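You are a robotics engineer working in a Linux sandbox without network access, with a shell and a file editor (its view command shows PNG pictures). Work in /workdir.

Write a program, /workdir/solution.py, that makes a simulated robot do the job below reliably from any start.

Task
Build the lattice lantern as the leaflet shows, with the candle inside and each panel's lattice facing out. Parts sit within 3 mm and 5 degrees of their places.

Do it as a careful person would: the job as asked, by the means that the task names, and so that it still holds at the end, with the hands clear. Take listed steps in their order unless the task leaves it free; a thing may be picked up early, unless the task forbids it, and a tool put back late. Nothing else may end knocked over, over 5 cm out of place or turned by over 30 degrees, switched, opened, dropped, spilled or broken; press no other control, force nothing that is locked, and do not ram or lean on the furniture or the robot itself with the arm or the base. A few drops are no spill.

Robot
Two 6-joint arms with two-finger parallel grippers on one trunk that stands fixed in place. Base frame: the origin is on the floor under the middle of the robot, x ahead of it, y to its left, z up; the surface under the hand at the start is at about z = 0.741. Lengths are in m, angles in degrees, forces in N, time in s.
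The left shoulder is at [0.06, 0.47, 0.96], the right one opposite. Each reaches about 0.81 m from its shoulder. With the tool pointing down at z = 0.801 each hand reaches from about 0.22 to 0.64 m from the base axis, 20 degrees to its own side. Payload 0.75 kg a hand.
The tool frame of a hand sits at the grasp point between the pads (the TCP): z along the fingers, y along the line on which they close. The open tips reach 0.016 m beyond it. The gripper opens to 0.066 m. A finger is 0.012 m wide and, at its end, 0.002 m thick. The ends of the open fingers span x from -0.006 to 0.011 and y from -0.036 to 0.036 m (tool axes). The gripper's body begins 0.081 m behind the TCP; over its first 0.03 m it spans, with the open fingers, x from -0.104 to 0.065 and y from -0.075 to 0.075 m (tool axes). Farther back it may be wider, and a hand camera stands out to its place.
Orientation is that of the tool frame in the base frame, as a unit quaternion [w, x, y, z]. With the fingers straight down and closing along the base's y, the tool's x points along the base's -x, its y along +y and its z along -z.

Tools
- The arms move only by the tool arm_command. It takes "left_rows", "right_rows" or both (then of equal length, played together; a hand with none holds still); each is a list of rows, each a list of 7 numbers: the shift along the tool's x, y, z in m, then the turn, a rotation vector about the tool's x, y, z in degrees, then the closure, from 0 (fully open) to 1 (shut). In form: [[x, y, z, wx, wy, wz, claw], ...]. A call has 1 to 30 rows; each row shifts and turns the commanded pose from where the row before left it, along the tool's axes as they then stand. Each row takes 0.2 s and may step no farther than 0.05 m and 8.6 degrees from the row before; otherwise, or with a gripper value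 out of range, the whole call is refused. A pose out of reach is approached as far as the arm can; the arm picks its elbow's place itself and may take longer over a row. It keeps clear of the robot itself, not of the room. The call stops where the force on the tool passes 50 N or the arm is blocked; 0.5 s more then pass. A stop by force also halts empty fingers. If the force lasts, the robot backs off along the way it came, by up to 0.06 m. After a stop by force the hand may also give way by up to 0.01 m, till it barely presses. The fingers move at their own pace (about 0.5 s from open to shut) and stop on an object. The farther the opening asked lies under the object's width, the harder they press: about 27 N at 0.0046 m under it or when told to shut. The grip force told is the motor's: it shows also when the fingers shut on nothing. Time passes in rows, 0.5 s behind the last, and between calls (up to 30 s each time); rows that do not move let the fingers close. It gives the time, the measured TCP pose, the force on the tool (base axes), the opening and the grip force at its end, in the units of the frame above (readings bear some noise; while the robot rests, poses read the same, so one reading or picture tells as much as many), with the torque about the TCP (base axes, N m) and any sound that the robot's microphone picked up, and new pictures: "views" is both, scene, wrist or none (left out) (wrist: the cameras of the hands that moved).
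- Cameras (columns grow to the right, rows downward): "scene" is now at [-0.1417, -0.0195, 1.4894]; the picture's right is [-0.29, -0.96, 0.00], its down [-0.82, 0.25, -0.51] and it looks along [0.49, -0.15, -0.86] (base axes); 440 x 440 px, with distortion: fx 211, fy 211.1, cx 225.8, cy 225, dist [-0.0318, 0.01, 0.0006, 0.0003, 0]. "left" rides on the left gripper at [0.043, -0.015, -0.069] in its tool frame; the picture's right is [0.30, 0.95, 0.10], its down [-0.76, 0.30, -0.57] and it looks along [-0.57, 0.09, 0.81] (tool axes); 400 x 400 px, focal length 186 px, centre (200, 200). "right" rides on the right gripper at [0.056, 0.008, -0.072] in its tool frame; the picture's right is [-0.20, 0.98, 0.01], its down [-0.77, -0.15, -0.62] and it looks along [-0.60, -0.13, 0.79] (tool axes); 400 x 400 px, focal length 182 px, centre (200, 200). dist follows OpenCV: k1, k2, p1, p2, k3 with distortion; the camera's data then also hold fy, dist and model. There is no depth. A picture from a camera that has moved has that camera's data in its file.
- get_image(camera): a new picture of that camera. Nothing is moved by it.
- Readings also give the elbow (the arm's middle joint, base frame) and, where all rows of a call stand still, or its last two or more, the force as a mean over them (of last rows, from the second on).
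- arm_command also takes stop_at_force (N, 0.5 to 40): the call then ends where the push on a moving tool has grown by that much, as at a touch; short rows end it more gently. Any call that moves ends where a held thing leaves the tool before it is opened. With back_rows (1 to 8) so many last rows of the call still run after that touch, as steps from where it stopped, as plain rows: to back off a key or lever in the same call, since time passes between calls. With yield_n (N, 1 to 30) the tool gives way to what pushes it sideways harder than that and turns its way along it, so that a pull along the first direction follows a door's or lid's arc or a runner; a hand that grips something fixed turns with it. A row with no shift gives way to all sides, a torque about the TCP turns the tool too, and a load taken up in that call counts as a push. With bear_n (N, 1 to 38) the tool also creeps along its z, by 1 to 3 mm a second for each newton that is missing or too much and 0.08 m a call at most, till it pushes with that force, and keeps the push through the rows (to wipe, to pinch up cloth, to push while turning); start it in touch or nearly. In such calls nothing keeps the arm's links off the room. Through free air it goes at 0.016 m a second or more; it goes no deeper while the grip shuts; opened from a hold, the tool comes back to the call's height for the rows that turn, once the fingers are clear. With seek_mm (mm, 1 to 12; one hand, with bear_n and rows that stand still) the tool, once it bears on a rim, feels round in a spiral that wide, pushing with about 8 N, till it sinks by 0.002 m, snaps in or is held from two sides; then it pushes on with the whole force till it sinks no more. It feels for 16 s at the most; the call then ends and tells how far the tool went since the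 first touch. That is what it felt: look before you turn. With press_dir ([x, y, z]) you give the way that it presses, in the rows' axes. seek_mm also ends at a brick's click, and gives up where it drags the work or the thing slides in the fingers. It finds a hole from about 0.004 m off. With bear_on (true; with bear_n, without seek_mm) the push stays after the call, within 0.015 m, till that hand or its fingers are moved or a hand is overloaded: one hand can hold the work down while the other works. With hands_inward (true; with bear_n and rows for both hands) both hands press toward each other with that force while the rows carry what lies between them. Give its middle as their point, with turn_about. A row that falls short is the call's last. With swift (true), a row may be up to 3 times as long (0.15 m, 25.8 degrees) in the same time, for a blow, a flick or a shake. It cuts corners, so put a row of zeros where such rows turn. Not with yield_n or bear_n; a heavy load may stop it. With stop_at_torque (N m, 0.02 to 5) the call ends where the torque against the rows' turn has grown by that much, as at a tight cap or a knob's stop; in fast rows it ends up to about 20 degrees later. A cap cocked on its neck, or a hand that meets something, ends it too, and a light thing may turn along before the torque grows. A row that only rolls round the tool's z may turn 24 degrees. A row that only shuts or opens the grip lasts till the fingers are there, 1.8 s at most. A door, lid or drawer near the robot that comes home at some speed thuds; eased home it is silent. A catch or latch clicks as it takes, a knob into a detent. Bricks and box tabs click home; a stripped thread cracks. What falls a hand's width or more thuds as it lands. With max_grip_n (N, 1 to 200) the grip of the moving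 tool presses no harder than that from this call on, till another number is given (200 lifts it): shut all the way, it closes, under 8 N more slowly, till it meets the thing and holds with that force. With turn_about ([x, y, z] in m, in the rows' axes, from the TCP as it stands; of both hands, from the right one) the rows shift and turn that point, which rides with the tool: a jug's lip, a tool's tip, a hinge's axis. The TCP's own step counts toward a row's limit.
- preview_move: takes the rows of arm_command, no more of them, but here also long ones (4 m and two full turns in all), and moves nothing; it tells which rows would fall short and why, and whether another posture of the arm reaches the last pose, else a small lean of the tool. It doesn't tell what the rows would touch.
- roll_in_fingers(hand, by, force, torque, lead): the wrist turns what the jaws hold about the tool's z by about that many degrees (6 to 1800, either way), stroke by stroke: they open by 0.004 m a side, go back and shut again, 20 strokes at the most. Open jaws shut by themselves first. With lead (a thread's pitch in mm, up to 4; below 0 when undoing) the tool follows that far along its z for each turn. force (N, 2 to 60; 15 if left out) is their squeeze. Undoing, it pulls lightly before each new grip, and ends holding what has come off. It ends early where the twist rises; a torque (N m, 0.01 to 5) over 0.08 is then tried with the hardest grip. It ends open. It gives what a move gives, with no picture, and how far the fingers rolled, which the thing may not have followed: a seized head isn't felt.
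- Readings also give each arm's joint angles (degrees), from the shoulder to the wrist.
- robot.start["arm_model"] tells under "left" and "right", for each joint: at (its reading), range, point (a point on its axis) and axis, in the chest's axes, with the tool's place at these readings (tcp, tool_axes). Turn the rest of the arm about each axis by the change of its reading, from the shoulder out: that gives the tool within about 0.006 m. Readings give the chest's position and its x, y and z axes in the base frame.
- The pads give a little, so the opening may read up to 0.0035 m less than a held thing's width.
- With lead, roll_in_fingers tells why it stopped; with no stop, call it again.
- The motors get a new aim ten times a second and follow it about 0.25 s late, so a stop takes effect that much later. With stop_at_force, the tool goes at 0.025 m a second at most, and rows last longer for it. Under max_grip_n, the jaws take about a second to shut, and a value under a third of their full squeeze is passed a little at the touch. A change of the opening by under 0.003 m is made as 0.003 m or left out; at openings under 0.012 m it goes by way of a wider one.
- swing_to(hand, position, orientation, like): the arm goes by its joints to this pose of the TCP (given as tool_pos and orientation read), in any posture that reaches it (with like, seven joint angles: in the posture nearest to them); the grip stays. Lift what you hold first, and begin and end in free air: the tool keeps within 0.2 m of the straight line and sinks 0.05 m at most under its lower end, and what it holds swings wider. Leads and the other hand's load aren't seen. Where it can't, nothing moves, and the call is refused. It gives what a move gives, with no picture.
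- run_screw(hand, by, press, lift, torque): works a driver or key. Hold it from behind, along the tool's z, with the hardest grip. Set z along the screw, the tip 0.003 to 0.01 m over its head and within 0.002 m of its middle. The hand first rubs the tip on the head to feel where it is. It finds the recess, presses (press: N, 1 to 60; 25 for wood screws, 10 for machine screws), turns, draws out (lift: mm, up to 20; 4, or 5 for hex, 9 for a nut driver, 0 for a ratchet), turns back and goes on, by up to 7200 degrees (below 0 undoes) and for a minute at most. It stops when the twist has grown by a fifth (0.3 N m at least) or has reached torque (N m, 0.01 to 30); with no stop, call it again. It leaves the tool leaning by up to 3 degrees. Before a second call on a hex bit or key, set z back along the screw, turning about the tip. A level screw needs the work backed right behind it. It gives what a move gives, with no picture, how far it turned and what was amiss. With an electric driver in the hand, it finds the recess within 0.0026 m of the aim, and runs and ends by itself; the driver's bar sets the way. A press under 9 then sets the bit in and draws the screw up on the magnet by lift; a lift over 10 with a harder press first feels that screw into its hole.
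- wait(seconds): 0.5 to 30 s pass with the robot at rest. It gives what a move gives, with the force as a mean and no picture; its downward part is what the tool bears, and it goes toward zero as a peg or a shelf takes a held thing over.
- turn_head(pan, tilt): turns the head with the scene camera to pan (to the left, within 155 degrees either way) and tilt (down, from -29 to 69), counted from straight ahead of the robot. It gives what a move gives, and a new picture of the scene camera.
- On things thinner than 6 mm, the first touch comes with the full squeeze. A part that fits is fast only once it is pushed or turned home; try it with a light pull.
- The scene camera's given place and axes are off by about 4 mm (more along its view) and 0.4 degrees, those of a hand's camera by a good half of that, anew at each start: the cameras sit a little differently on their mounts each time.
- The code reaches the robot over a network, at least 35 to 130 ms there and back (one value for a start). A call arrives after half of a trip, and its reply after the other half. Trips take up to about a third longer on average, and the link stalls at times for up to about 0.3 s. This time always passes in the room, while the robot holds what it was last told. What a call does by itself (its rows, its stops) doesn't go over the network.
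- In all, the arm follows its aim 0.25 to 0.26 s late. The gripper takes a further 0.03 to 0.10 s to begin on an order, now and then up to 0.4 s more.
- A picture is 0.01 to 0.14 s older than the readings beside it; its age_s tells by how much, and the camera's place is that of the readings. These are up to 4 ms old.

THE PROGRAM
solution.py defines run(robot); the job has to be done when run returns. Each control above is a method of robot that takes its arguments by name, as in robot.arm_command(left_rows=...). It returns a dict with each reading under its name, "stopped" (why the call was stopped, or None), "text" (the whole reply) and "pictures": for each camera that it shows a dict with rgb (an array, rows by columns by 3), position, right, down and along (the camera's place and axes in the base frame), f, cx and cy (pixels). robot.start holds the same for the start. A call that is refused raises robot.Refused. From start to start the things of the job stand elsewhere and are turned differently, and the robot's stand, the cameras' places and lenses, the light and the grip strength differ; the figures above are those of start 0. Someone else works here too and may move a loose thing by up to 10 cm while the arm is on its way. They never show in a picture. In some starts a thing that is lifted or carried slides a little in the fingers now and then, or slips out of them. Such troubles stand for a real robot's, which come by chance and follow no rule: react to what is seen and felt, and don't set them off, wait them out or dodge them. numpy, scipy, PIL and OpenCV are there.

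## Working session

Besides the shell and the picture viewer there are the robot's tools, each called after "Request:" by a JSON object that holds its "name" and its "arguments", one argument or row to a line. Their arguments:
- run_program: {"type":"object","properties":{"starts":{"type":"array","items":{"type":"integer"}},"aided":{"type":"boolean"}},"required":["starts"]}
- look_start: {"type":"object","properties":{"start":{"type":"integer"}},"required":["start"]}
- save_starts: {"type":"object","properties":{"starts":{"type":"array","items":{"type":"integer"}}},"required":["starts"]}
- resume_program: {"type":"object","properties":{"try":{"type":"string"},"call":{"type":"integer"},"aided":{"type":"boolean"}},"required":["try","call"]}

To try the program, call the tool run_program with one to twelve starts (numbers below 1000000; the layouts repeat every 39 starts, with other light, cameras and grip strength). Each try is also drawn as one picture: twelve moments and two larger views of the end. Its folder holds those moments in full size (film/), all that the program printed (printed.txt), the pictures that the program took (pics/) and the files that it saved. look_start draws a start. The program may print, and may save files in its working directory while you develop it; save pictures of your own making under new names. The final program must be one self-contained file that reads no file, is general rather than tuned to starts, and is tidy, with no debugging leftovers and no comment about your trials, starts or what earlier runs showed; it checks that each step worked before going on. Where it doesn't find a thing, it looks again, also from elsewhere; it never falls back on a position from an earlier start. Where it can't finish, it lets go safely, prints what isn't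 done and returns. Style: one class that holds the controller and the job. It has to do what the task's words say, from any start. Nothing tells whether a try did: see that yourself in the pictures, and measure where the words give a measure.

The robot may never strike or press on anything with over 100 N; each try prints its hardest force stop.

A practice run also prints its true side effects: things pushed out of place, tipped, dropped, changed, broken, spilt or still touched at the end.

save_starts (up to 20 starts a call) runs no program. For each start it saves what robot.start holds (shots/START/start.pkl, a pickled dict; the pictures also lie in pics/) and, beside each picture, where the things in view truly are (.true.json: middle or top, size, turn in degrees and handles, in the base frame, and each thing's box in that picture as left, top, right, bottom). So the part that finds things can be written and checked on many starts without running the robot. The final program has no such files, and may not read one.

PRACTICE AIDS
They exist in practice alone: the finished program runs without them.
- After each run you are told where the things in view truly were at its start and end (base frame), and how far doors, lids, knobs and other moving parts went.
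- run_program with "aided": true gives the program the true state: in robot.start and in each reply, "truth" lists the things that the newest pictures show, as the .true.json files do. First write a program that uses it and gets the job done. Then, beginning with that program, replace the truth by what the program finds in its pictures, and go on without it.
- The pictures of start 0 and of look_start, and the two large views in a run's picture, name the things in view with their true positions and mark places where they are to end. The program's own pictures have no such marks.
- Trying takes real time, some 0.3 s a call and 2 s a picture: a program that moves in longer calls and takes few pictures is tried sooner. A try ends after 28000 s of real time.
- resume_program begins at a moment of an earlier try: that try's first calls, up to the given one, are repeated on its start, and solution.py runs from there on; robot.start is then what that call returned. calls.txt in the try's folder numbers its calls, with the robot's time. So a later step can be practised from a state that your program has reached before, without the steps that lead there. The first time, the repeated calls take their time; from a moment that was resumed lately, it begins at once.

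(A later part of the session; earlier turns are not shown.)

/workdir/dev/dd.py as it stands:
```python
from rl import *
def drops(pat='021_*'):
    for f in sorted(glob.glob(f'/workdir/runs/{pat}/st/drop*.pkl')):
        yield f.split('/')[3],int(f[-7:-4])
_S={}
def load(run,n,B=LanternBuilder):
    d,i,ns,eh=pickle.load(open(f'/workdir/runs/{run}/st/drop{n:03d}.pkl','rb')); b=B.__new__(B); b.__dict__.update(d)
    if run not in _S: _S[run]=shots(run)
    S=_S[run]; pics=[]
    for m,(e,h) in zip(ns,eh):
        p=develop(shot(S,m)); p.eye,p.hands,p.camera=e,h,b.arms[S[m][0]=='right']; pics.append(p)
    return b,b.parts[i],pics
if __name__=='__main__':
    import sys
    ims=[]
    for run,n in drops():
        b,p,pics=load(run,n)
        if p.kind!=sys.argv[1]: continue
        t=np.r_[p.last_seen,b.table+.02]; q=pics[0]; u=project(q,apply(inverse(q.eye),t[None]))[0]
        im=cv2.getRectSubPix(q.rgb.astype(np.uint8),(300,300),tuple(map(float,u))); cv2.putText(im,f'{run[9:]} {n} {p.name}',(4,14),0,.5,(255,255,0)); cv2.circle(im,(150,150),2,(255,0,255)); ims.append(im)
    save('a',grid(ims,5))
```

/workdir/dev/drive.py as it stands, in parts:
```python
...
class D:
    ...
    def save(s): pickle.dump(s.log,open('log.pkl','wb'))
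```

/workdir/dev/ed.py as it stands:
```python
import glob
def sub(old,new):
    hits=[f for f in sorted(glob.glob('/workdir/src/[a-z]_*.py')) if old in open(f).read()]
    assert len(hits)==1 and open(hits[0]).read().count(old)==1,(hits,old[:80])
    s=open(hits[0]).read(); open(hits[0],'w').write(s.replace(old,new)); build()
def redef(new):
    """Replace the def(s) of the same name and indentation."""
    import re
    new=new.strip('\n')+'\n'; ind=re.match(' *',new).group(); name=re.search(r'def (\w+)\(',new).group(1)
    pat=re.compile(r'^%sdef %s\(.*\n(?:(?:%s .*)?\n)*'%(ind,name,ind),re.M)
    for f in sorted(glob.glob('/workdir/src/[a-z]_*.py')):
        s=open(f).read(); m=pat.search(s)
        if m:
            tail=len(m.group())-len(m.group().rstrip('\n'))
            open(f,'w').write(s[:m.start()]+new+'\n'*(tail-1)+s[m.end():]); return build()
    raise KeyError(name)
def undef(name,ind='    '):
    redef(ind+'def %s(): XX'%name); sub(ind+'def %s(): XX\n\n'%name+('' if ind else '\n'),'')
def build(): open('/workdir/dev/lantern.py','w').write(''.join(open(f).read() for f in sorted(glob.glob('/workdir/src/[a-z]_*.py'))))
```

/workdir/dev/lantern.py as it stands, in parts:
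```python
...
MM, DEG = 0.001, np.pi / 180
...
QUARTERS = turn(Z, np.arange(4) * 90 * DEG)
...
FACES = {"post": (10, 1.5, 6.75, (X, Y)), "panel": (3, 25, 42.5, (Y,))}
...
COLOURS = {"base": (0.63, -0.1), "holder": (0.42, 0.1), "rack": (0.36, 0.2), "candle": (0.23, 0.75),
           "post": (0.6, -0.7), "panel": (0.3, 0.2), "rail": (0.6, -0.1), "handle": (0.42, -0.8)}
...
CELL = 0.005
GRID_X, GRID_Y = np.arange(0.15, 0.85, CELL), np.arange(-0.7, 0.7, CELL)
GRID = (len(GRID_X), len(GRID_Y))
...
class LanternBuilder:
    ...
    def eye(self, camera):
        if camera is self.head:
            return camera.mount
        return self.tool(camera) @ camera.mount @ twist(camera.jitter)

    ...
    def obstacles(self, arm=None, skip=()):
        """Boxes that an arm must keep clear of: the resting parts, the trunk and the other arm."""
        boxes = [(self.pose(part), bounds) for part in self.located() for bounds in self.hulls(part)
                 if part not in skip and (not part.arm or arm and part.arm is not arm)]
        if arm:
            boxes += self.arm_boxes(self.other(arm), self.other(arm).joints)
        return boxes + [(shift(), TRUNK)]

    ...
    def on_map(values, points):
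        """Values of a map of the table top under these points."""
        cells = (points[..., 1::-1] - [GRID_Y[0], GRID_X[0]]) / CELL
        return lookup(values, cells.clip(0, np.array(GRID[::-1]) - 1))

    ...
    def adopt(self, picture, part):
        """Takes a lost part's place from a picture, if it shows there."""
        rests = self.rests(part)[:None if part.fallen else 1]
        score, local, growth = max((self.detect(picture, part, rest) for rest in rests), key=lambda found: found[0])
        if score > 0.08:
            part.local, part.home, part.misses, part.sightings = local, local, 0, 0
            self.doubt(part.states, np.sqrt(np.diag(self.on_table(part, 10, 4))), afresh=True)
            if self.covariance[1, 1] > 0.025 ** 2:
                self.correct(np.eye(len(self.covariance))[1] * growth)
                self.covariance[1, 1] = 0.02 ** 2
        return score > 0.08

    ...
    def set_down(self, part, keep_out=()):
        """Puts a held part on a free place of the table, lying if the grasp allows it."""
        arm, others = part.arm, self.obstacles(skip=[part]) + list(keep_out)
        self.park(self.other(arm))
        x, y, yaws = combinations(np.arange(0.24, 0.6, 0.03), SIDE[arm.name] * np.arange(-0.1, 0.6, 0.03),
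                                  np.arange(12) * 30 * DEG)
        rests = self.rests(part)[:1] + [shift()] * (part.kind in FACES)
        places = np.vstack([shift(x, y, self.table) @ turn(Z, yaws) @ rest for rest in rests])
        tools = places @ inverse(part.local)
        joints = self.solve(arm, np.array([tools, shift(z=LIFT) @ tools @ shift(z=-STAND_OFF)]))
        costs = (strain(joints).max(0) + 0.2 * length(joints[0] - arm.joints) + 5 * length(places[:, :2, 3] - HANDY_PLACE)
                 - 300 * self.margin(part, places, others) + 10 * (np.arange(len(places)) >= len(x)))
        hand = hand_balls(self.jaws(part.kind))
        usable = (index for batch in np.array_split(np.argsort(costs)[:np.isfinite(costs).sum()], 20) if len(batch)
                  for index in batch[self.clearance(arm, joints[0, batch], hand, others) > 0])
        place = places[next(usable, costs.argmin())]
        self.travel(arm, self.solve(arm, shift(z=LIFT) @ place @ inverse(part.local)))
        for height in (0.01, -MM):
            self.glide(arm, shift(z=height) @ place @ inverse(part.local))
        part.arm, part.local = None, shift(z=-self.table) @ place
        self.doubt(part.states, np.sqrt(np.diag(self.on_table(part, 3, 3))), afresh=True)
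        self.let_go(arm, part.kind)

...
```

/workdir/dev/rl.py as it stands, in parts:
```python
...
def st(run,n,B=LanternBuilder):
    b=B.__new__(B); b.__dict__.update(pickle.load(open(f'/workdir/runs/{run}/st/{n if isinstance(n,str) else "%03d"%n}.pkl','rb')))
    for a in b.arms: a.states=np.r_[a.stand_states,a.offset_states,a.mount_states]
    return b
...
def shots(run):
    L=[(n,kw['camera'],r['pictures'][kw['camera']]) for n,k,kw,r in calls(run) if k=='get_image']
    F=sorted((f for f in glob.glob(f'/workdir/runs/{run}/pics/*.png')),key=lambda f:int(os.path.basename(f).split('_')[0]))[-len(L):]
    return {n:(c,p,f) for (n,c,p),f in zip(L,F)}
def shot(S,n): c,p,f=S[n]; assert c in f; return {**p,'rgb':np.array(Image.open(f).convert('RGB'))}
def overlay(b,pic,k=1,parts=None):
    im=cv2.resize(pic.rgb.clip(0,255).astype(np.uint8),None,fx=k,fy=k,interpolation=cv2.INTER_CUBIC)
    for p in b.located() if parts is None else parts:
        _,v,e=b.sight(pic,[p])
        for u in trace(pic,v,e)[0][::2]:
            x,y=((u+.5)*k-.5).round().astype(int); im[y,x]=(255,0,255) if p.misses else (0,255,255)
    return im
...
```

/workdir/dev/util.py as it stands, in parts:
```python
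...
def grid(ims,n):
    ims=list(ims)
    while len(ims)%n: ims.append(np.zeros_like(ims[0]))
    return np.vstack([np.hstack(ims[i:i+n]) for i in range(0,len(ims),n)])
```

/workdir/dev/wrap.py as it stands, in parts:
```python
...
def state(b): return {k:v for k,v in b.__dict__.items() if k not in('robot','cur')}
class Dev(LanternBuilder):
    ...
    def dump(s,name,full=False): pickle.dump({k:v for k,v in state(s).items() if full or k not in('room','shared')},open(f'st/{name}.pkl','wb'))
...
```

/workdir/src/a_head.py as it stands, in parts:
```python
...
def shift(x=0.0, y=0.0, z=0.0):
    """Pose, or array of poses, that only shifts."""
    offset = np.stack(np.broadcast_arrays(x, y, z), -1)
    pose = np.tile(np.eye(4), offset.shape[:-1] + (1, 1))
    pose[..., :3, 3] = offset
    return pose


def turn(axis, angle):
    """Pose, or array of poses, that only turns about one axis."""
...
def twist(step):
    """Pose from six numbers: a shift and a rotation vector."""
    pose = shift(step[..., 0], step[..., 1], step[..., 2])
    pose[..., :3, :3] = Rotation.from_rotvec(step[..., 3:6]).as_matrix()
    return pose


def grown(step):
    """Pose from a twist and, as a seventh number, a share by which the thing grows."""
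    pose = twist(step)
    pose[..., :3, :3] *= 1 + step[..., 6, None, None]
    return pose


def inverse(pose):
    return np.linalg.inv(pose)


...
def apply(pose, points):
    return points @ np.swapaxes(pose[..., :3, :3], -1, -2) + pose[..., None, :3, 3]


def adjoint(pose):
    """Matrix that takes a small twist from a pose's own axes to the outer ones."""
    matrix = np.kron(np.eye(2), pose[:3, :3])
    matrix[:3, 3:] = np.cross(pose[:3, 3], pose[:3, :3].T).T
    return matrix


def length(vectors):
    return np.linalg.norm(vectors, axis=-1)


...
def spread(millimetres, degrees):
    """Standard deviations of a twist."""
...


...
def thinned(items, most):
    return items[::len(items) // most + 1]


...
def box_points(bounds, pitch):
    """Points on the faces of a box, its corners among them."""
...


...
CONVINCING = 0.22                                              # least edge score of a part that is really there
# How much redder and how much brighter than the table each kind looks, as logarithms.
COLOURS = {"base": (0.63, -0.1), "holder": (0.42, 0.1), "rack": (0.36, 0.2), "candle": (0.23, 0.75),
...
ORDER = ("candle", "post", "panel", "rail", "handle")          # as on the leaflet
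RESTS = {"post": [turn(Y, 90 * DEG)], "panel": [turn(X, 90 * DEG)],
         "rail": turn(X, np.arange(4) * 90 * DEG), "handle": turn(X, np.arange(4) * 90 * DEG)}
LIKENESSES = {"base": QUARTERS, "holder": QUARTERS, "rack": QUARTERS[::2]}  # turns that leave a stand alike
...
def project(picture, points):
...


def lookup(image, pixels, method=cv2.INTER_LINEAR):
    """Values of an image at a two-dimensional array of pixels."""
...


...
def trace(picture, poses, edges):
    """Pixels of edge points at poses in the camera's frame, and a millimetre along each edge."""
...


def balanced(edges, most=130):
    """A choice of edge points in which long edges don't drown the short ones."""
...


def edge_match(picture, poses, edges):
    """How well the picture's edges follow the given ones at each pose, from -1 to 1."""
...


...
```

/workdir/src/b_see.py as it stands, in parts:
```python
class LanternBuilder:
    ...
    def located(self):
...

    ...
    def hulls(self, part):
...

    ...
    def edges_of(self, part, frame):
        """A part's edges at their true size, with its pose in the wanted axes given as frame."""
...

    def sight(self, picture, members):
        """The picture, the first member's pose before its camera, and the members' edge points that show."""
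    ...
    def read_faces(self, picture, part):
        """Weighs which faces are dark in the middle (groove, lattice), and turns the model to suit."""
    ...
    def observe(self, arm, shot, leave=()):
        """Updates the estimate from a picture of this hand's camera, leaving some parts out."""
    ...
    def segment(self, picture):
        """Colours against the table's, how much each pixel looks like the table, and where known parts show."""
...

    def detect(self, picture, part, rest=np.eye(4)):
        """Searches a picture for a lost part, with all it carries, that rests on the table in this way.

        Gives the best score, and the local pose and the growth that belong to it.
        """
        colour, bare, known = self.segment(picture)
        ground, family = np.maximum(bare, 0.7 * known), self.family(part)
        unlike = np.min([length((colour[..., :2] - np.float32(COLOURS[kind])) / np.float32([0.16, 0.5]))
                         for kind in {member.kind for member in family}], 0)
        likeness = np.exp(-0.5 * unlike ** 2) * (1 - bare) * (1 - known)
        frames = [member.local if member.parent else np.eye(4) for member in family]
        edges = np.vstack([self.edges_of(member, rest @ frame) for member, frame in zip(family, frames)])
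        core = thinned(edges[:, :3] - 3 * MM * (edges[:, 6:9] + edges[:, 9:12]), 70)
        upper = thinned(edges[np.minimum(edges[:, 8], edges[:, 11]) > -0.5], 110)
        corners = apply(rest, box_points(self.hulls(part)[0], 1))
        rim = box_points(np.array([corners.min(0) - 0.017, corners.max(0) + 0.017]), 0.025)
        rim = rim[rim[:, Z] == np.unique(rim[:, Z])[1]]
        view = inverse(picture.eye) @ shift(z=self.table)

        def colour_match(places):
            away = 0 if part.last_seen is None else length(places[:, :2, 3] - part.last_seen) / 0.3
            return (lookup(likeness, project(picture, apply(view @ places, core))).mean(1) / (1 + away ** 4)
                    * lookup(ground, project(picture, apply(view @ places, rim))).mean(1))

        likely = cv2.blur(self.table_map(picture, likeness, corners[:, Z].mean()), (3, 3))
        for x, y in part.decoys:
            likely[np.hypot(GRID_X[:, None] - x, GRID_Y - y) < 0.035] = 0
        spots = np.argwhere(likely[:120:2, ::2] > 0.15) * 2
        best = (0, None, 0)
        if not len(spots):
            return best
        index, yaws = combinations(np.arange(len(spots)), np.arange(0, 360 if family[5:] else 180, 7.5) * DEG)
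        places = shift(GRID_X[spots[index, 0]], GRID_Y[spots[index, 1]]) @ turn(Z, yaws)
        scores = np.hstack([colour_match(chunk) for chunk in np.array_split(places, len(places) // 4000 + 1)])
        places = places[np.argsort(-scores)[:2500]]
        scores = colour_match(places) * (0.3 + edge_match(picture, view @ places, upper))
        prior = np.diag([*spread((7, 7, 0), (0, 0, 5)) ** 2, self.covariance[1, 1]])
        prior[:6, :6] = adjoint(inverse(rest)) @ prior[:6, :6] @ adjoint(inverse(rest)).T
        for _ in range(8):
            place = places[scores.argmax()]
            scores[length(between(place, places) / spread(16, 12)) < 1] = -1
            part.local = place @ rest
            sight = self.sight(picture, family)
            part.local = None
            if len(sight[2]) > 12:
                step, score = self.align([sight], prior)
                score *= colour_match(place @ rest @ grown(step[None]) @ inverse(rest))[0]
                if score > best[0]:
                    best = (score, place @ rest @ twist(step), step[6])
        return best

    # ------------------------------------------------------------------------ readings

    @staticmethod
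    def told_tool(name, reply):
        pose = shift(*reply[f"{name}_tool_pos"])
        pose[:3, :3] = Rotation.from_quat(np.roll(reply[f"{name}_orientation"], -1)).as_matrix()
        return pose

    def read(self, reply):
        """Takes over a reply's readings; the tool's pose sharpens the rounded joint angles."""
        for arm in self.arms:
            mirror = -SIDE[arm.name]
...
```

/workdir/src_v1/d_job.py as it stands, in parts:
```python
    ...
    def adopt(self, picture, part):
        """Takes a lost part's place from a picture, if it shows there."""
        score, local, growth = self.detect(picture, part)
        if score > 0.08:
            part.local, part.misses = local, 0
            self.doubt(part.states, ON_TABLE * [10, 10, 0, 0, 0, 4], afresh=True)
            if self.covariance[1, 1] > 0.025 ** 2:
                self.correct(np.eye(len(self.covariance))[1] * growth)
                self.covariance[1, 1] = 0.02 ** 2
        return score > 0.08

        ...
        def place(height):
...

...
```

View /workdir/v/a.png

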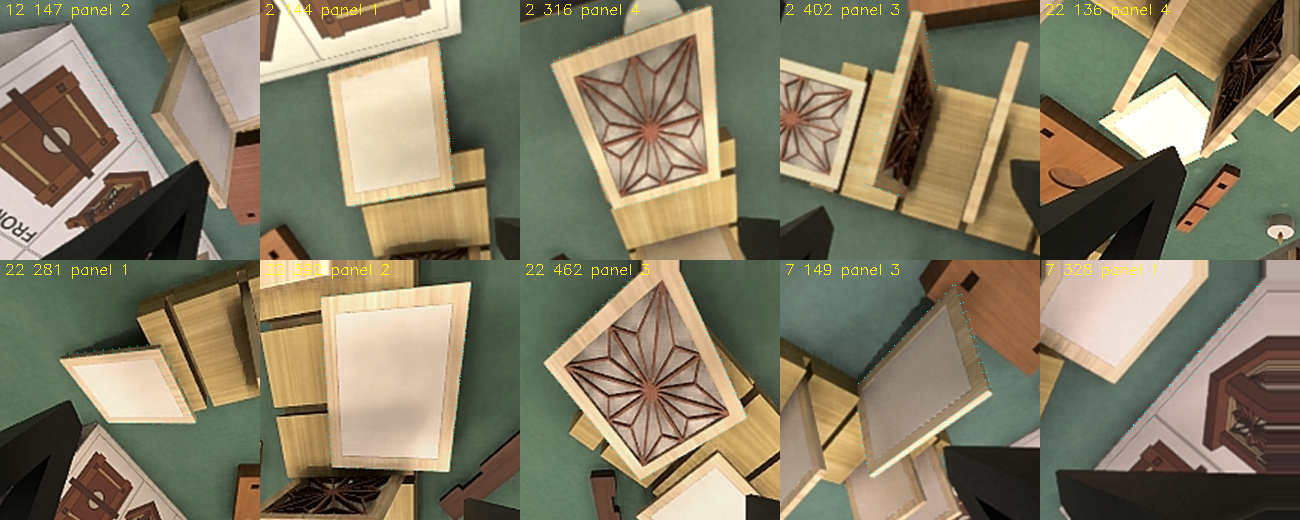

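View /workdir/v/b.png

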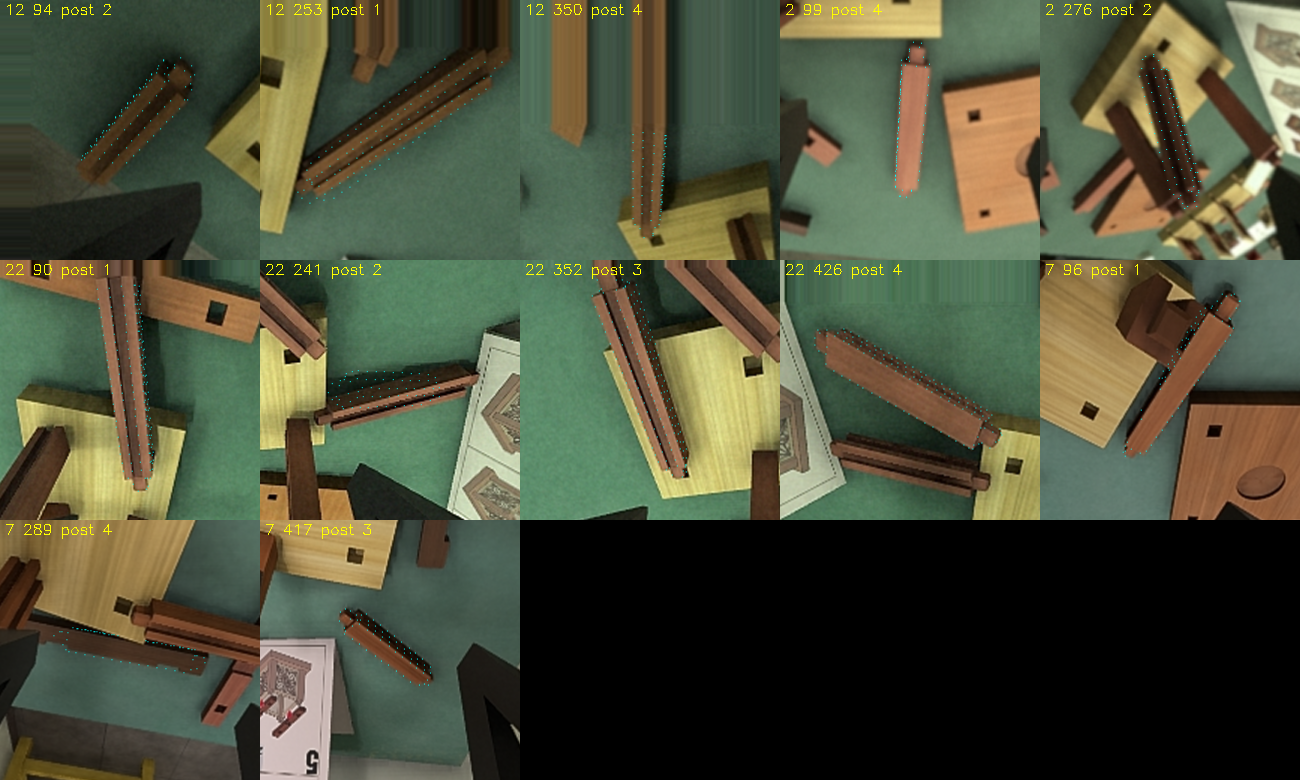

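```bash
cd /workdir; cp -r src src_v3; cd dev; cat > e11.py <<'E'
from ed import *
sub('''    def detect(self, picture, part, rest=np.eye(4)):
        """Searches a picture for a lost part, with all it carries, that rests on the table in this way.
''','''    def detect(self, picture, part):
        """Searches a picture for a lost part, with all it carries, that stands on the table.
''')
sub("self.edges_of(member, rest @ frame)","self.edges_of(member, frame)")
sub('''        corners = apply(rest, box_points(self.hulls(part)[0], 1))
        rim = box_points(np.array([corners.min(0) - 0.017, corners.max(0) + 0.017]), 0.025)
''','''        rim = box_points(self.hulls(part)[0] + [[-0.017], [0.017]], 0.025)
''')
sub("corners[:, Z].mean()), (3, 3))","self.hulls(part)[0, :, Z].mean()), (3, 3))")
sub("        prior[:6, :6] = adjoint(inverse(rest)) @ prior[:6, :6] @ adjoint(inverse(rest)).T\n","")
sub("part.local = place @ rest\n","part.local = place\n")
sub("colour_match(place @ rest @ grown(step[None]) @ inverse(rest))","colour_match(place @ grown(step[None]))")
sub('''                    best = (score, place @ rest @ twist(step), step[6])
        return best
''','''                    best = (score, place @ twist(step), step[6])
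        return best

    def relief(self):
        """Map of how high the known parts stand over the table."""
        heights = np.zeros(GRID, np.float32)
        for pose, bounds in self.obstacles():
            points = apply(pose, box_points(bounds, 0.7 * CELL))
            cells = ((points[:, :2] - [GRID_X[0], GRID_Y[0]]) / CELL).round().astype(int).clip(0, np.array(GRID) - 1)
            np.maximum.at(heights, tuple(cells.T), points[:, Z] - self.table)
        return heights

    def clues(self, picture, part):
        """How much each pixel looks like a lost part, and the edges that no known part accounts for."""
        colour, bare, known = self.segment(picture)
        unlike = length((colour[..., :2] - np.float32(COLOURS[part.kind])) / np.float32([0.3, 0.8]))
        strange = np.ones(bare.shape, np.uint8)
        for other in self.located():
            columns, rows = trace(*self.sight(picture, [other]))[0].round().astype(int).T
            strange[rows, columns] = 0
        return (np.exp(-0.5 * unlike ** 2) * (1 - bare) * (1 - 0.15 * known),
                picture.edges * cv2.erode(strange, np.ones((3, 3)))[..., None])

    def landings(self, pictures, part, place, count=150000):
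        """Poses in which a fallen part may lie or lean near a place, bred to match the pictures; the best comes first."""
        random, heights, clues = self.random, self.relief(), [self.clues(picture, part) for picture in pictures]
        middle = shift(*-self.hulls(part)[0].mean(0))
        edges = balanced(self.edges_of(part, middle), 60)
        core = thinned(edges[:, :3] - 3 * MM * (edges[:, 6:9] + edges[:, 9:12]), 24)
        hull = apply(middle, np.vstack([box_points(bounds, 0.012) for bounds in self.hulls(part)]))

        def landed(poses, sunk):
            points = apply(poses, hull)
            gap = (points[..., Z] - self.table - self.on_map(heights, points)).min(1)
            return shift(z=gap.clip(-sunk, 0.1 * sunk) - gap) @ poses

        def match(poses, blur):
            total = 0
            for picture, (likeness, strange) in zip(pictures, clues):
                soft = Record(focal=picture.focal, centre=picture.centre, edges=cv2.GaussianBlur(strange, (0, 0), blur))
                views = inverse(picture.eye) @ poses
                total += (edge_match(soft, views, edges) + 0.02) * lookup(likeness, project(soft, apply(views, core))).mean(1)
            return total * (self.on_map(self.room.distances, apply(poses, core))[..., 1] > 0).mean(1)

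        tilts = random.normal(0, random.choice([0, 0, 20, 20, 60], count)) * DEG
        poses = (shift(*random.normal(place[:2], 0.085, (count, 2)).T, 1) @ turn(Z, random.uniform(-np.pi, np.pi, count))
                 @ turn(Y, tilts) @ random.choice(RESTS[part.kind], count))
        batches = [landed(batch, 0) for batch in np.split(poses, 50)]
        for kept, blur in ((3000, 3), (1500, 2), (1000, 1.2), (600, 0.6)):
            scores = np.hstack([match(batch, blur) for batch in batches])
            poses, scores = np.vstack(batches)[np.argsort(-scores)[:kept]], -np.sort(-scores)[:kept]
            for _ in range(18000 // kept):
                tried = landed(poses @ twist(random.laplace(0, blur * spread(0.9, 1.2), (kept, 6))), 0.02)
                gains = (match(tried, blur) - scores).clip(0)
                poses[gains > 0], scores = tried[gains > 0], scores + gains
            batches = [poses]
        return poses[np.argsort(-scores)] @ middle
''')
sub('''RESTS = {"post": [turn(Y, 90 * DEG)], "panel": [turn(X, 90 * DEG)],
         "rail": turn(X, np.arange(4) * 90 * DEG), "handle": turn(X, np.arange(4) * 90 * DEG)}''',
'''ROLLS = turn(X, np.arange(4) * 90 * DEG)
RESTS = {"candle": ROLLS[:2], "post": turn(Y, 90 * DEG) @ turn(Z, np.array([0, 90, 30, 60]) * DEG),
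         "panel": QUARTERS[:2] @ ROLLS[1], "rail": ROLLS, "handle": ROLLS}  # how each kind can lie''')
undef('rests')
sub('''        rests = self.rests(part)[:1] + [shift()] * (part.kind in FACES)
''','''        lying = RESTS[part.kind][0]
        rests = [shift(z=-apply(lying, self.hulls(part)[0])[:, Z].min()) @ lying] + [shift()] * (part.kind in FACES)
''')
sub('''        rests = self.rests(part)[:None if part.fallen else 1]
        score, local, growth = max((self.detect(picture, part, rest) for rest in rests), key=lambda found: found[0])
''','''        score, local, growth = self.detect(picture, part)
''')
sub('''    @staticmethod
    def on_table(''','''    def recover(self, pictures, part, place):
        """Takes a fallen part's pose from several pictures of a place, if it shows there."""
        part.sightings = part.misses = 0
        poses, found = self.landings(pictures, part, place), []
        middles = apply(poses, self.hulls(part)[0]).mean(1)
        for _ in range(6):
            if len(poses):
                part.local = shift(z=-self.table) @ poses[0]
                found.append((self.refit(part, pictures, self.jolted(part, 3), self.mistakes(part)), part.local))
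                others = length(middles - middles[0]) > 0.02
                poses, middles = poses[others], middles[others]
        score, local = max(found, key=lambda item: item[0])
        part.local = local if score > CERTAIN else None
        return score > CERTAIN

    def mistakes(self, part):
        """Turns about its middle that leave a part's outline much alike."""
        middle = shift(*self.hulls(part)[0].mean(0))
        turns = {"post": turn(Z, np.arange(12) * 30 * DEG), "rail": ROLLS, "handle": ROLLS}
        return middle @ turns.get(part.kind, ROLLS[:1]) @ inverse(middle)

    def jolted(self, part, amount):
        """Covariance, in a part's own axes, of shifts and of turns about its middle by so many millimetres and degrees."""
        moves = adjoint(shift(*self.hulls(part)[0].mean(0))) * spread(amount, amount)
        return moves @ moves.T

    @staticmethod
    def on_table(''')
sub('''# How much redder''','''CERTAIN = 0.35                                                 # the same where many poses have been tried
# How much redder''')
E
python e11.py; cat > q3.py <<'E'
from dd import *
import sys
class B(LanternBuilder):
    def refit(s,*a):
        r=super().refit(*a); s.L.append(r); return r
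if __name__=='__main__':
    found={}
    for run,n in drops(sys.argv[1]):
        b,p,pics=load(run,n,B); b.L=[]
        for q in b.parts:
            if (run,q.name) in found and q is not p: q.local=found[run,q.name]
        t=time.time(); r=b.recover(pics,p,p.last_seen); 
        if r and p.kind in FACES:
            p.facing=np.zeros(2)
            for q in pics: b.read_faces(q,p)
        found[run,p.name]=p.local
        print(run,n,p.name,' '.join('%.2f'%x for x in b.L),r and b.middle(p)*1000,r and p.local[2,:3],p.facing,'%.1f'%(time.time()-t),flush=True)
        pickle.dump((state(b),b.parts.index(p)),open(f'/tmp/found_{run}_{n}.pkl','wb'))
E
python q3.py '021_start[27]' > /tmp/o1 & python q3.py '021_start?2'; wait; cat /tmp/o1
```

```text
021_start12 94 post 2 0.49 0.22 0.10 0.22 0.19 0.10 [554.4 464.9 746.6] [ 1.  0. -0.] [2.1 0.4] 26.5
021_start12 147 panel 2 0.32 0.32 0.30 0.23 0.26 0.29 False False [0.  1.4] 8.7
021_start12 184 handle 1 0.34 0.23 0.26 0.18 0.23 0.12 False False [0. 0.] 10.3
021_start12 218 candle 1 0.58 [405.7 164.3 746.3] [-0. -0.  1.] [0. 0.] 6.8
021_start12 253 post 1 0.35 0.28 0.20 0.26 0.27 0.13 [587.9 383.4 744.6] [0.  1.  0.1] [0.  1.7] 22.4
021_start12 317 rail 1 0.46 0.33 0.30 0.18 0.18 0.14 [287.3  71.3 746.4] [-0.  1.  0.] [0. 0.] 11.1
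021_start12 350 post 4 0.44 0.28 0.18 0.19 0.29 0.07 [364.3 311.1 760.9] [1.  0.  0.3] [2.4 0.5] 19.2
021_start22 90 post 1 0.47 0.24 0.21 0.32 0.23 0.12 [570.  452.5 779.5] [-0.1  1.   0.2] [0.  3.5] 21.2
021_start22 136 panel 4 0.49 0.36 0.17 0.21 0.10 0.14 [493.9  46.2 749.7] [-0.  1. -0.] [0. 0.] 8.9
021_start22 173 handle 1 0.56 0.32 0.30 0.28 0.44 0.14 [ 502.1 -241.9  752. ] [-0. -1.  0.] [0. 0.] 10.9
021_start22 206 candle 1 0.61 [308.8 128.9 756.2] [-0.  0.  1.] [0. 0.] 7.4
021_start22 241 post 2 0.23 0.15 0.31 0.22 0.11 0.10 False False [2.1 1.4] 22.7
021_start22 281 panel 1 0.51 0.37 0.38 0.32 0.22 0.35 [660.5 -94.4 764.3] [ 0.  -1.   0.3] [0.  2.1] 9.0
021_start22 317 rail 1 0.52 0.31 0.29 0.23 0.18 [424.6 133.3 753.4] [-0.  0. -1.] [0. 0.] 10.3
021_start22 352 post 3 0.42 0.44 0.27 0.26 0.25 0.19 [652.  343.2 766.8] [-0.   1.   0.2] [1.4 1.4] 17.3
021_start22 392 panel 2 0.54 [ 544.4 -144.1  776.2] [-0. -1. -0.] [0.  4.2] 7.9
021_start22 426 post 4 0.42 0.44 0.33 0.24 0.28 0.10 [513.1 413.6 783. ] [0. 1. 0.] [0.4 3.3] 18.1
021_start22 462 panel 3 0.51 [428.6 -92.3 776.2] [-0.  1. -0.] [0. 4.] 7.6
021_start2 99 post 4 0.46 0.26 0.25 0.36 0.23 0.16 [448.  157.3 752.5] [ 0. -1.  0.] [0.  3.5] 20.4
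021_start2 144 panel 1 0.54 0.41 0.35 [ 616.7 -160.   763.9] [ 0.  -0.9  0.3] [0.  3.5] 7.8
021_start2 197 handle 1 0.56 0.38 0.41 0.25 0.19 0.33 [354.1 263.8 752.6] [-0.  -0.1  1. ] [0. 0.] 12.6
021_start2 239 candle 1 0.57 [ 273.4 -172.   752.2] [ 0. -0.  1.] [0. 0.] 6.6
021_start2 276 post 2 0.38 0.17 0.10 0.13 0.16 0.07 [571.8 265.4 839.3] [0.3 0.  0.9] [0.9 3.5] 21.5
021_start2 316 panel 4 0.57 0.28 0.31 0.29 [ 324.1 -189.1  780.1] [0.  1.  0.1] [0.  4.1] 8.2
021_start2 350 rail 1 0.53 0.29 0.30 0.27 0.27 0.20 [450.9 290.5 749. ] [-0.  0. -1.] [0. 0.] 12.7
021_start2 402 panel 3 0.46 0.32 0.46 0.22 0.22 0.19 [ 441.2 -175.9  810. ] [-0.  0.  1.] [0.  2.8] 8.8
021_start7 96 post 1 0.45 0.22 0.24 0.20 0.37 0.29 [439.2 200.  742.1] [-1.  0.  0.] [2.1 0. ] 15.2
021_start7 149 panel 3 0.51 0.31 0.26 0.21 0.34 0.19 [377.5 -45.9 794.7] [-1.  -0.  -0.1] [0.  0.7] 9.5
021_start7 190 handle 1 0.52 0.28 0.40 0.25 0.29 0.21 [425.1 374.5 737.1] [0. 1. 0.] [0. 0.] 10.8
021_start7 224 candle 1 0.58 [534.8  81.1 741.5] [-0.  0.  1.] [0. 0.] 7.1
021_start7 289 post 4 0.44 0.34 0.32 0.28 0.18 0.05 [347.8 331.3 762.8] [ 1.   0.  -0.1] [2.6 0. ] 18.5
021_start7 328 panel 1 0.54 0.25 0.29 0.24 0.32 0.22 [525.7   8.4 747.3] [ 0.1 -1.  -0.2] [0.  2.1] 9.0
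021_start7 362 rail 1 0.50 0.29 0.17 0.24 [ 391.2 -371.8  738.9] [-0. -0. -1.] [0. 0.] 10.1
021_start7 417 post 3 0.45 0.19 0.28 0.06 0.14 0.16 [605.8 345.  741.4] [-1. -0.  0.] [1.5 0. ] 18.9
```

```bash
cd /workdir/dev; cat > q4.py <<'E'
from dd import *
import sys
def got(run,n,B=LanternBuilder):
    b,p,pics=load(run,n,B); d,i=pickle.load(open(f'/tmp/found_{run}_{n}.pkl','rb')); b.__dict__.update(d); return b,b.parts[i],pics
if __name__=='__main__':
  ims=[]
  for a in sys.argv[1:]:
    s,n=a.split('/'); b,p,pics=got('021_start'+s,int(n))
    t=b.middle(p) if p.local is not None else np.r_[p.last_seen,b.table]
    for q in pics:
        u=project(q,apply(inverse(q.eye),t[None]))[0]
        im=cv2.getRectSubPix(overlay(b,q,1.5,[p] if p.local is not None and p.kind!='rail' else []),(230,200),tuple(map(float,u*1.5))); cv2.putText(im,a,(4,14),0,.5,(255,255,0)); ims.append(im)
  save('a',grid(ims,6))
E
python q4.py 22/317 2/350 7/362 12/184 12/147 2/276
```

```text
(no output)
```

View /workdir/v/a.png

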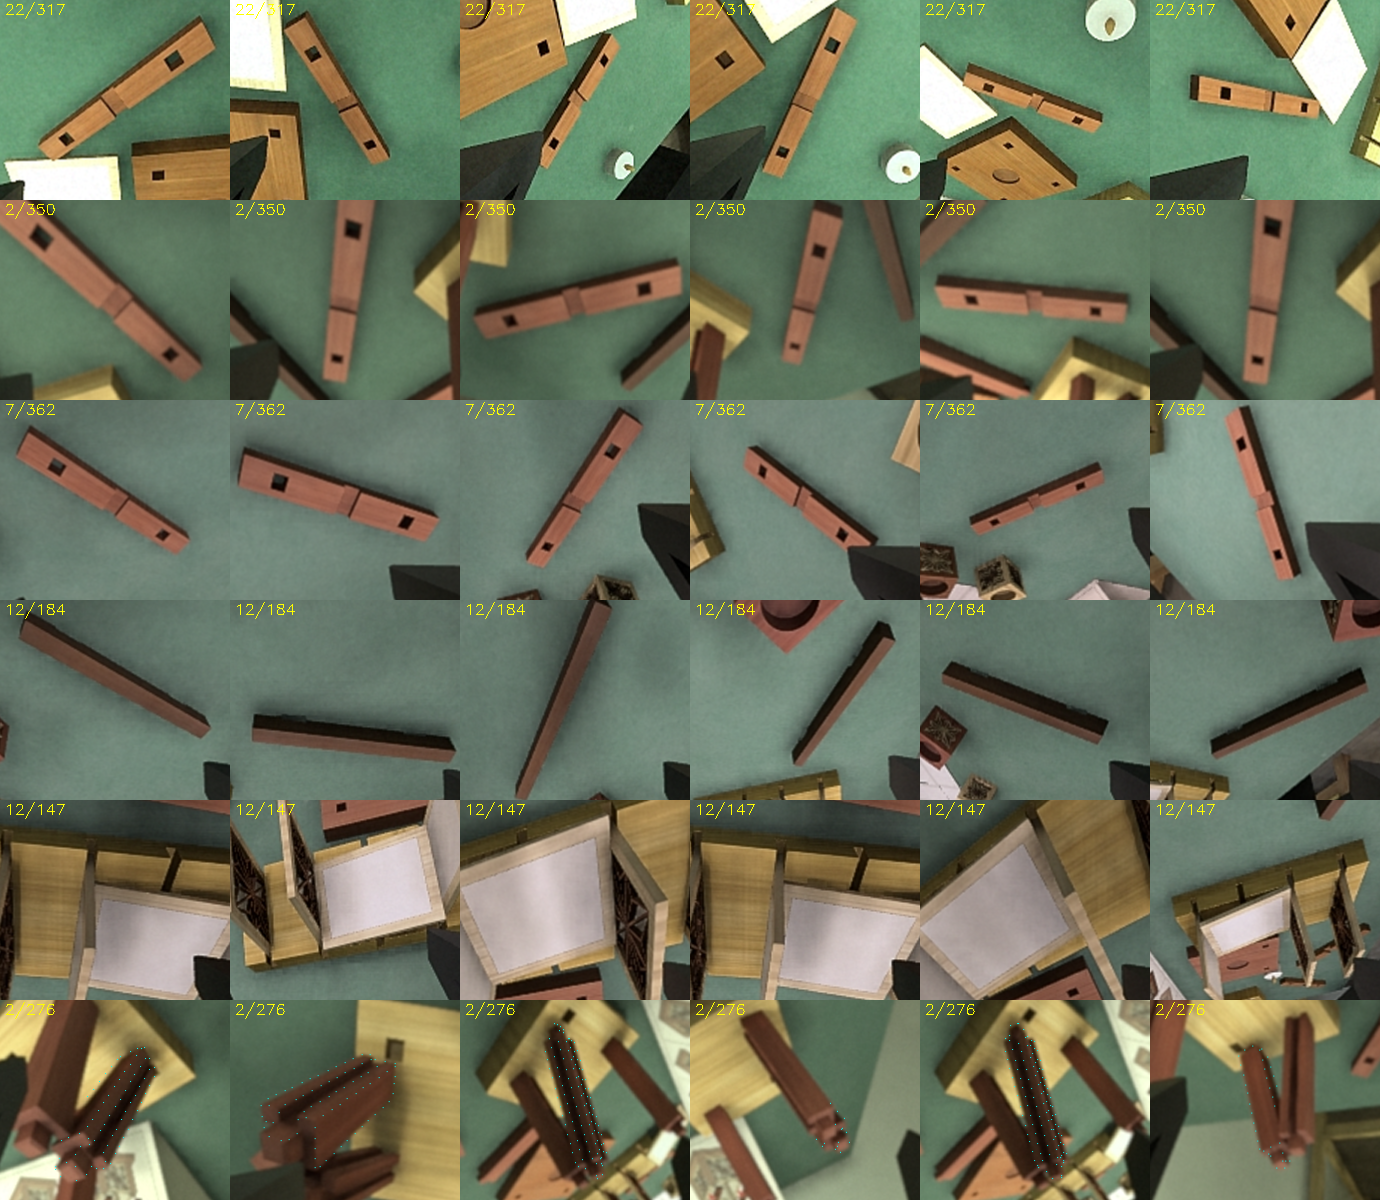

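```bash
cd /workdir/dev; cat > q5.py <<'E'
from q4 import *
import lantern
def ev(b,p,pics):
    return np.array([len(e)*(edge_match(q,v[None],e)[0]-.12) if len(e) else 0 for q,v,e in (b.sight(q,[p]) for q in pics)])
for run,n in drops():
    b,p,pics=got(run,n)
    if p.kind in('rail','handle') and p.local is not None:
        a=ev(b,p,pics); z=p.local[2,:3].copy(); p.local=p.local@b.mistakes(p)[2]; print(run,n,p.name,z,a-ev(b,p,pics))
lantern.CERTAIN=0; ims=[]
for run,n in (('021_start12',184),('021_start12',147),('021_start22',241)):
    b,p,pics=load(run,n); b.recover(pics,p,p.last_seen); print(b.middle(p)*1000,p.local[2,:3])
    for q in pics[:4]:
        u=project(q,apply(inverse(q.eye),np.r_[p.last_seen,b.table][None]))[0]
        ims.append(cv2.getRectSubPix(overlay(b,q,1.5),(380,330),tuple(map(float,u*1.5))))
save('a',grid(ims,4))
E
python q5.py; grep -A22 "DROPPED panel 2" ../runs/021_start12/log.txt | cut -c1-150
```

```text
021_start12 317 rail 1 [-0.  1.  0.] [ 5.6  5.2  4.7  2.5 10.8 -0. ]
021_start2 197 handle 1 [-0.  -0.1  1. ] [17.6 13.3  9.5 11.8  5.4 23.1]
021_start2 350 rail 1 [-0.  0. -1.] [-5.1 -1.  -5.4 -1.3 -3.5 -1.2]
021_start22 173 handle 1 [-0. -1.  0.] [19.5 20.2 13.9  8.9 14.5 16.8]
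021_start22 317 rail 1 [-0.  0. -1.] [-4.9 -2.6 -3.7 -2.2 -3.9 -0.6]
021_start7 190 handle 1 [0. 1. 0.] [ 9.7 18.4  7.5 22.1  9.5 16.1]
021_start7 362 rail 1 [-0. -0. -1.] [-3.3 -6.  -0.8 -3.4 -1.7 -4.4]
[ 342.6 -335.6  752.2] [-0.  -0.3  1. ]
[ 603.3 -103.   784.7] [0.9 0.4 0. ]
[563.2 462.1 778.1] [ 1.  -0.1 -0.1]
130 DROPPED panel 2 [ 432.3 -116.9] [-13.  -11.8   8.2]
136    missed right panel 3:1
138    missed right rack 1:1 panel 3:2
141    missed right rack 1:2
143    missed right rack 1:3 panel 4:1
145    missed right rack 1:4 panel 3:1
147    missed right rack 1:5
149    missed right rack 1:6
151   refit handle 1 0.49 [-1.4  1.5  0.   0.   0.   0.2]
151  pick handle 1 right tilt 0 [ 0.   0.  12.3] skew 0
154    missed right base 1:1 rack 1:7
154    confirm handle 1 0.68 [ 351.7 -341.8] 65.3
163   closed w=11.2 [ 0.3  0.2  1.4 -0.4  0.1 -0.3]
166 DROPPED handle 1 [ 363.8 -334.5] [-7.8  8.7  8.9]
174    missed right rack 1:1
180    missed right post 4:1 rail 1:1
182    missed right rack 1:1
187    missed left base 1:1
189   refit candle 1 0.63 [ 0.4 -0.3  0.   0.   0.  -1.7]
189  pick candle 1 left tilt 0 [ 0.   0.  12.3] skew 0
192    confirm candle 1 0.62 [404.2 150.2] 119.5
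198   closed w=37.4 [ 1.5 -1.3  0.2  0.3  0.2 -0.1]
201 DROPPED candle 1 [427.3 152.4] [ 5.3 -5.3 29.4]
```

View /workdir/v/a.png

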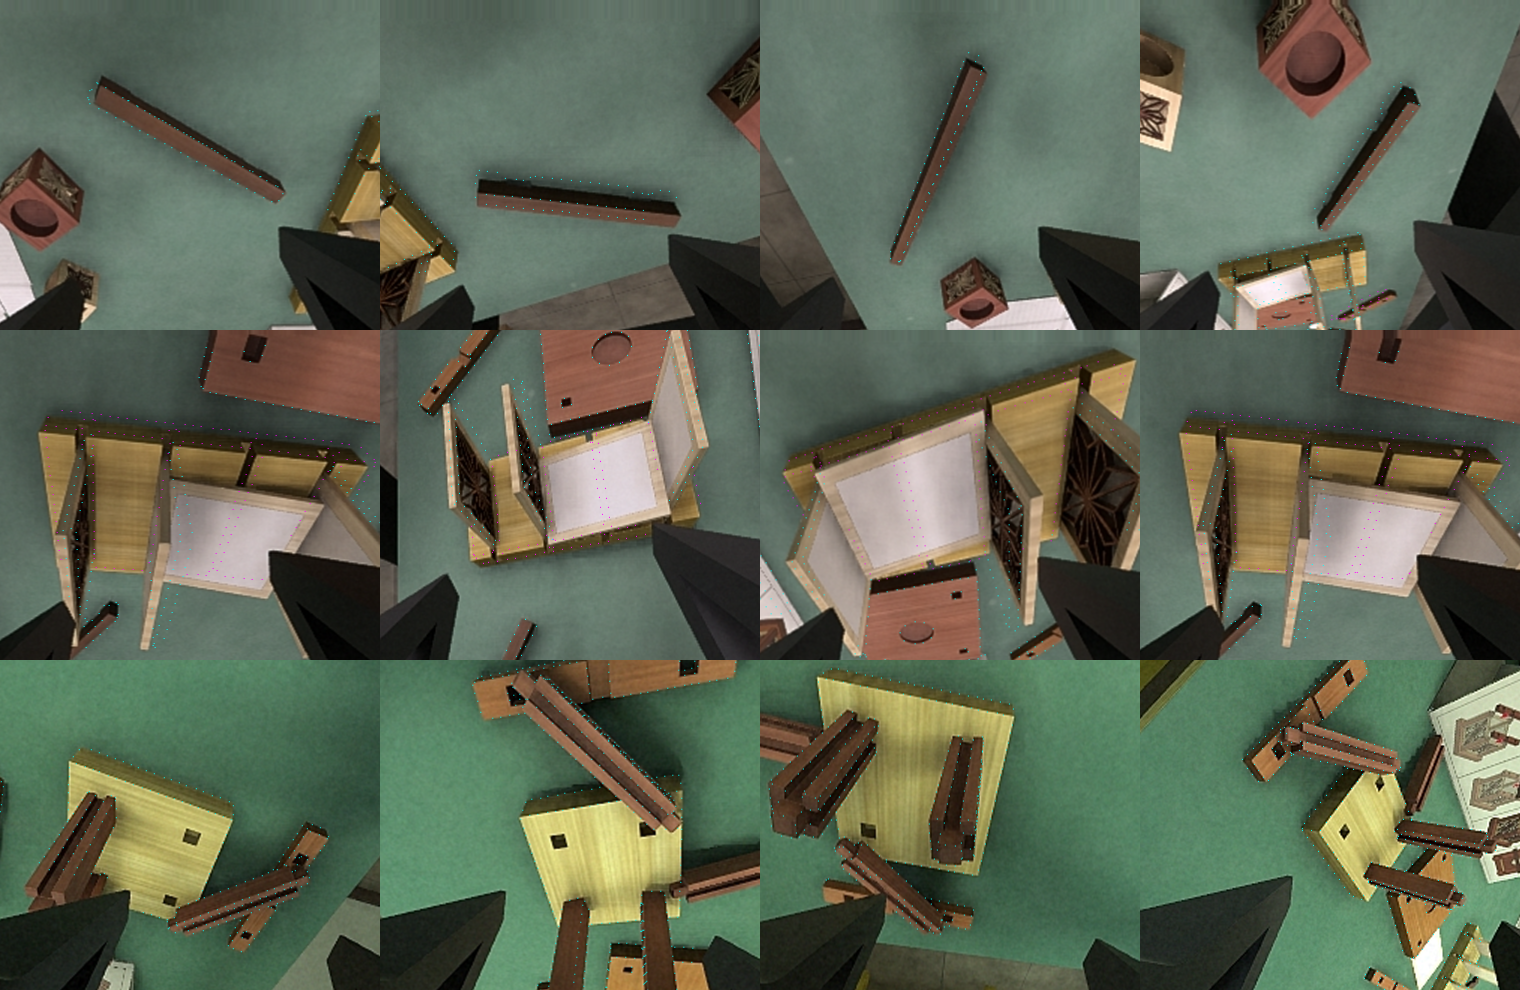

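```bash
cd /workdir/dev; cat >> dd.py <<'E'
def replay(run,n,B=LanternBuilder,mode='near'):
    d,i,ns,eh=pickle.load(open(f'/workdir/runs/{run}/st/drop{n:03d}.pkl','rb'))
    if run not in _S: _S[run]=shots(run)
    S=_S[run]; b=st(run,ns[0],B); b.room=d['room']; b.shared={}; p=b.parts[i]; pics=[]
    near=[q for q in b.located() if length(b.middle(q.parent or q)[:2]-p.last_seen)<.15] if mode=='near' else []
    for m in ns:
        for a,c in zip(b.arms,st(run,m).arms): a.joints,a.opening=c.joints,c.opening
        pics.append(b.observe(b.arms[S[m][0]=='right'],shot(S,m),near))
    return b,p,pics
E
sed -i 's/b,p,pics=load(run,n,B)/b,p,pics=replay(run,n,B)/' q3.py; python q3.py '021_start[27]' > /tmp/o1 & python q3.py '021_start?2'; wait; cat /tmp/o1
```

```text
021_start12 94 post 2 0.48 0.19 0.12 0.13 0.19 0.20 [554.4 464.6 746.8] [0. 1. 0.] [0.5 2.1] 26.9
021_start12 147 panel 2 0.34 0.26 0.30 0.29 0.30 0.20 False False [0.  1.4] 8.7
021_start12 184 handle 1 0.34 0.25 0.23 0.26 0.15 0.17 False False [0. 0.] 10.3
021_start12 218 candle 1 0.58 [405.7 164.2 746.5] [-0. -0.  1.] [0. 0.] 7.6
021_start12 253 post 1 0.37 0.23 0.19 0.27 0.21 0.14 [587.2 383.8 745.6] [-0.   1.   0.1] [0. 2.] 23.1
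021_start12 317 rail 1 0.50 0.33 0.23 0.22 0.18 [287.4  71.3 746.8] [ 0. -1.  0.] [0. 0.] 10.5
021_start12 350 post 4 0.43 0.27 0.13 0.21 0.09 0.33 [364.6 311.4 760.7] [1.  0.  0.3] [2.4 0.5] 19.6
021_start22 90 post 1 0.47 0.24 0.25 0.25 0.12 0.33 [570.5 452.1 779.2] [ 1.  -0.  -0.2] [3.5 0. ] 19.8
021_start22 136 panel 4 0.49 0.19 0.10 0.33 0.24 0.15 [493.8  45.9 750.2] [-0.  1. -0.] [0. 0.] 8.5
021_start22 173 handle 1 0.56 0.36 0.28 0.25 0.28 0.18 [ 501.8 -241.5  751.6] [-0.  1.  0.] [0. 0.] 10.2
021_start22 206 candle 1 0.61 [308.6 128.8 756.3] [ 0. -0.  1.] [0. 0.] 6.7
021_start22 241 post 2 0.19 0.17 0.12 0.24 0.08 0.25 False False [2.1 1.4] 21.5
021_start22 281 panel 1 0.52 0.31 0.40 0.34 0.33 0.19 [660.8 -94.4 764.1] [ 0.  -1.  -0.3] [0.  2.1] 7.9
021_start22 317 rail 1 0.51 0.32 0.29 0.16 0.25 [424.7 133.6 753.5] [ 0. -0. -1.] [0. 0.] 9.3
021_start22 352 post 3 0.43 0.37 0.36 0.19 0.28 0.27 [513.3 413.5 782.9] [1. 0. 0.] [3.4 0. ] 15.8
021_start22 392 panel 2 0.53 [ 544.5 -144.   776.5] [-0. -1. -0.] [0.  4.2] 7.1
021_start22 426 post 4 0.42 0.43 0.30 0.21 0.20 [642.8 293.2 769.6] [-0.  -1.  -0.3] [0.  2.1] 12.9
021_start22 462 panel 3 0.53 0.46 [428.7 -92.2 776.3] [0. 1. 0.] [0. 4.] 7.5
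021_start2 99 post 4 0.48 0.20 0.28 0.36 0.25 0.18 [447.3 157.3 752.9] [-1. -0.  0.] [3.5 0.7] 20.1
021_start2 144 panel 1 0.55 0.24 [ 616.8 -160.3  764.8] [-0.  -0.9 -0.3] [0.  3.5] 8.3
021_start2 197 handle 1 0.56 0.40 0.42 0.26 0.36 0.40 [354.  263.7 752.5] [-0.  -0.1  1. ] [0. 0.] 11.2
021_start2 239 candle 1 0.57 [ 273.  -172.   751.9] [-0.  0.  1.] [0. 0.] 6.5
021_start2 276 post 2 0.35 0.13 0.16 0.15 0.07 0.11 [571.4 267.2 839.3] [ 0.   0.3 -0.9] [3.5 0.7] 20.7
021_start2 316 panel 4 0.57 0.33 0.25 [ 324.2 -188.7  780.2] [0.  1.  0.1] [0.  4.1] 8.5
021_start2 350 rail 1 0.51 0.30 0.32 0.20 0.27 0.29 [451.1 290.5 749.4] [-0.  0. -1.] [0. 0.] 12.6
021_start2 402 panel 3 0.47 0.29 0.14 0.57 0.48 0.19 [ 323.9 -188.7  779.5] [-0.   1.  -0.1] [0. 0.] 8.3
021_start7 96 post 1 0.45 0.20 0.29 0.25 0.30 0.22 [438.9 200.1 742. ] [ 0. -1.  0.] [0.  3.5] 15.3
021_start7 149 panel 3 0.52 0.32 0.40 0.20 0.17 0.22 [377.5 -45.9 794.5] [-1.  -0.  -0.1] [0.  0.7] 9.7
021_start7 190 handle 1 0.51 0.24 0.38 0.24 0.16 0.29 [424.6 374.5 737.2] [-0.  1. -0.] [0. 0.] 11.6
021_start7 224 candle 1 0.59 [534.6  81.3 741.7] [0. 0. 1.] [0. 0.] 7.2
021_start7 289 post 4 0.43 0.32 0.19 0.26 0.22 0.22 [348.3 331.4 763. ] [0.  1.  0.1] [0.  2.5] 17.3
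021_start7 328 panel 1 0.52 0.24 0.26 0.31 0.25 0.24 [526.1   8.8 748.1] [ 0.1 -1.  -0.2] [0.  2.1] 8.9
021_start7 362 rail 1 0.50 0.27 0.27 0.19 0.17 [ 391.1 -371.9  738.8] [ 0. -0.  1.] [0. 0.] 9.9
021_start7 417 post 3 0.45 0.21 0.15 0.17 0.07 0.13 [606.6 344.9 742.2] [ 0. -1. -0.] [0.  1.5] 16.9
```

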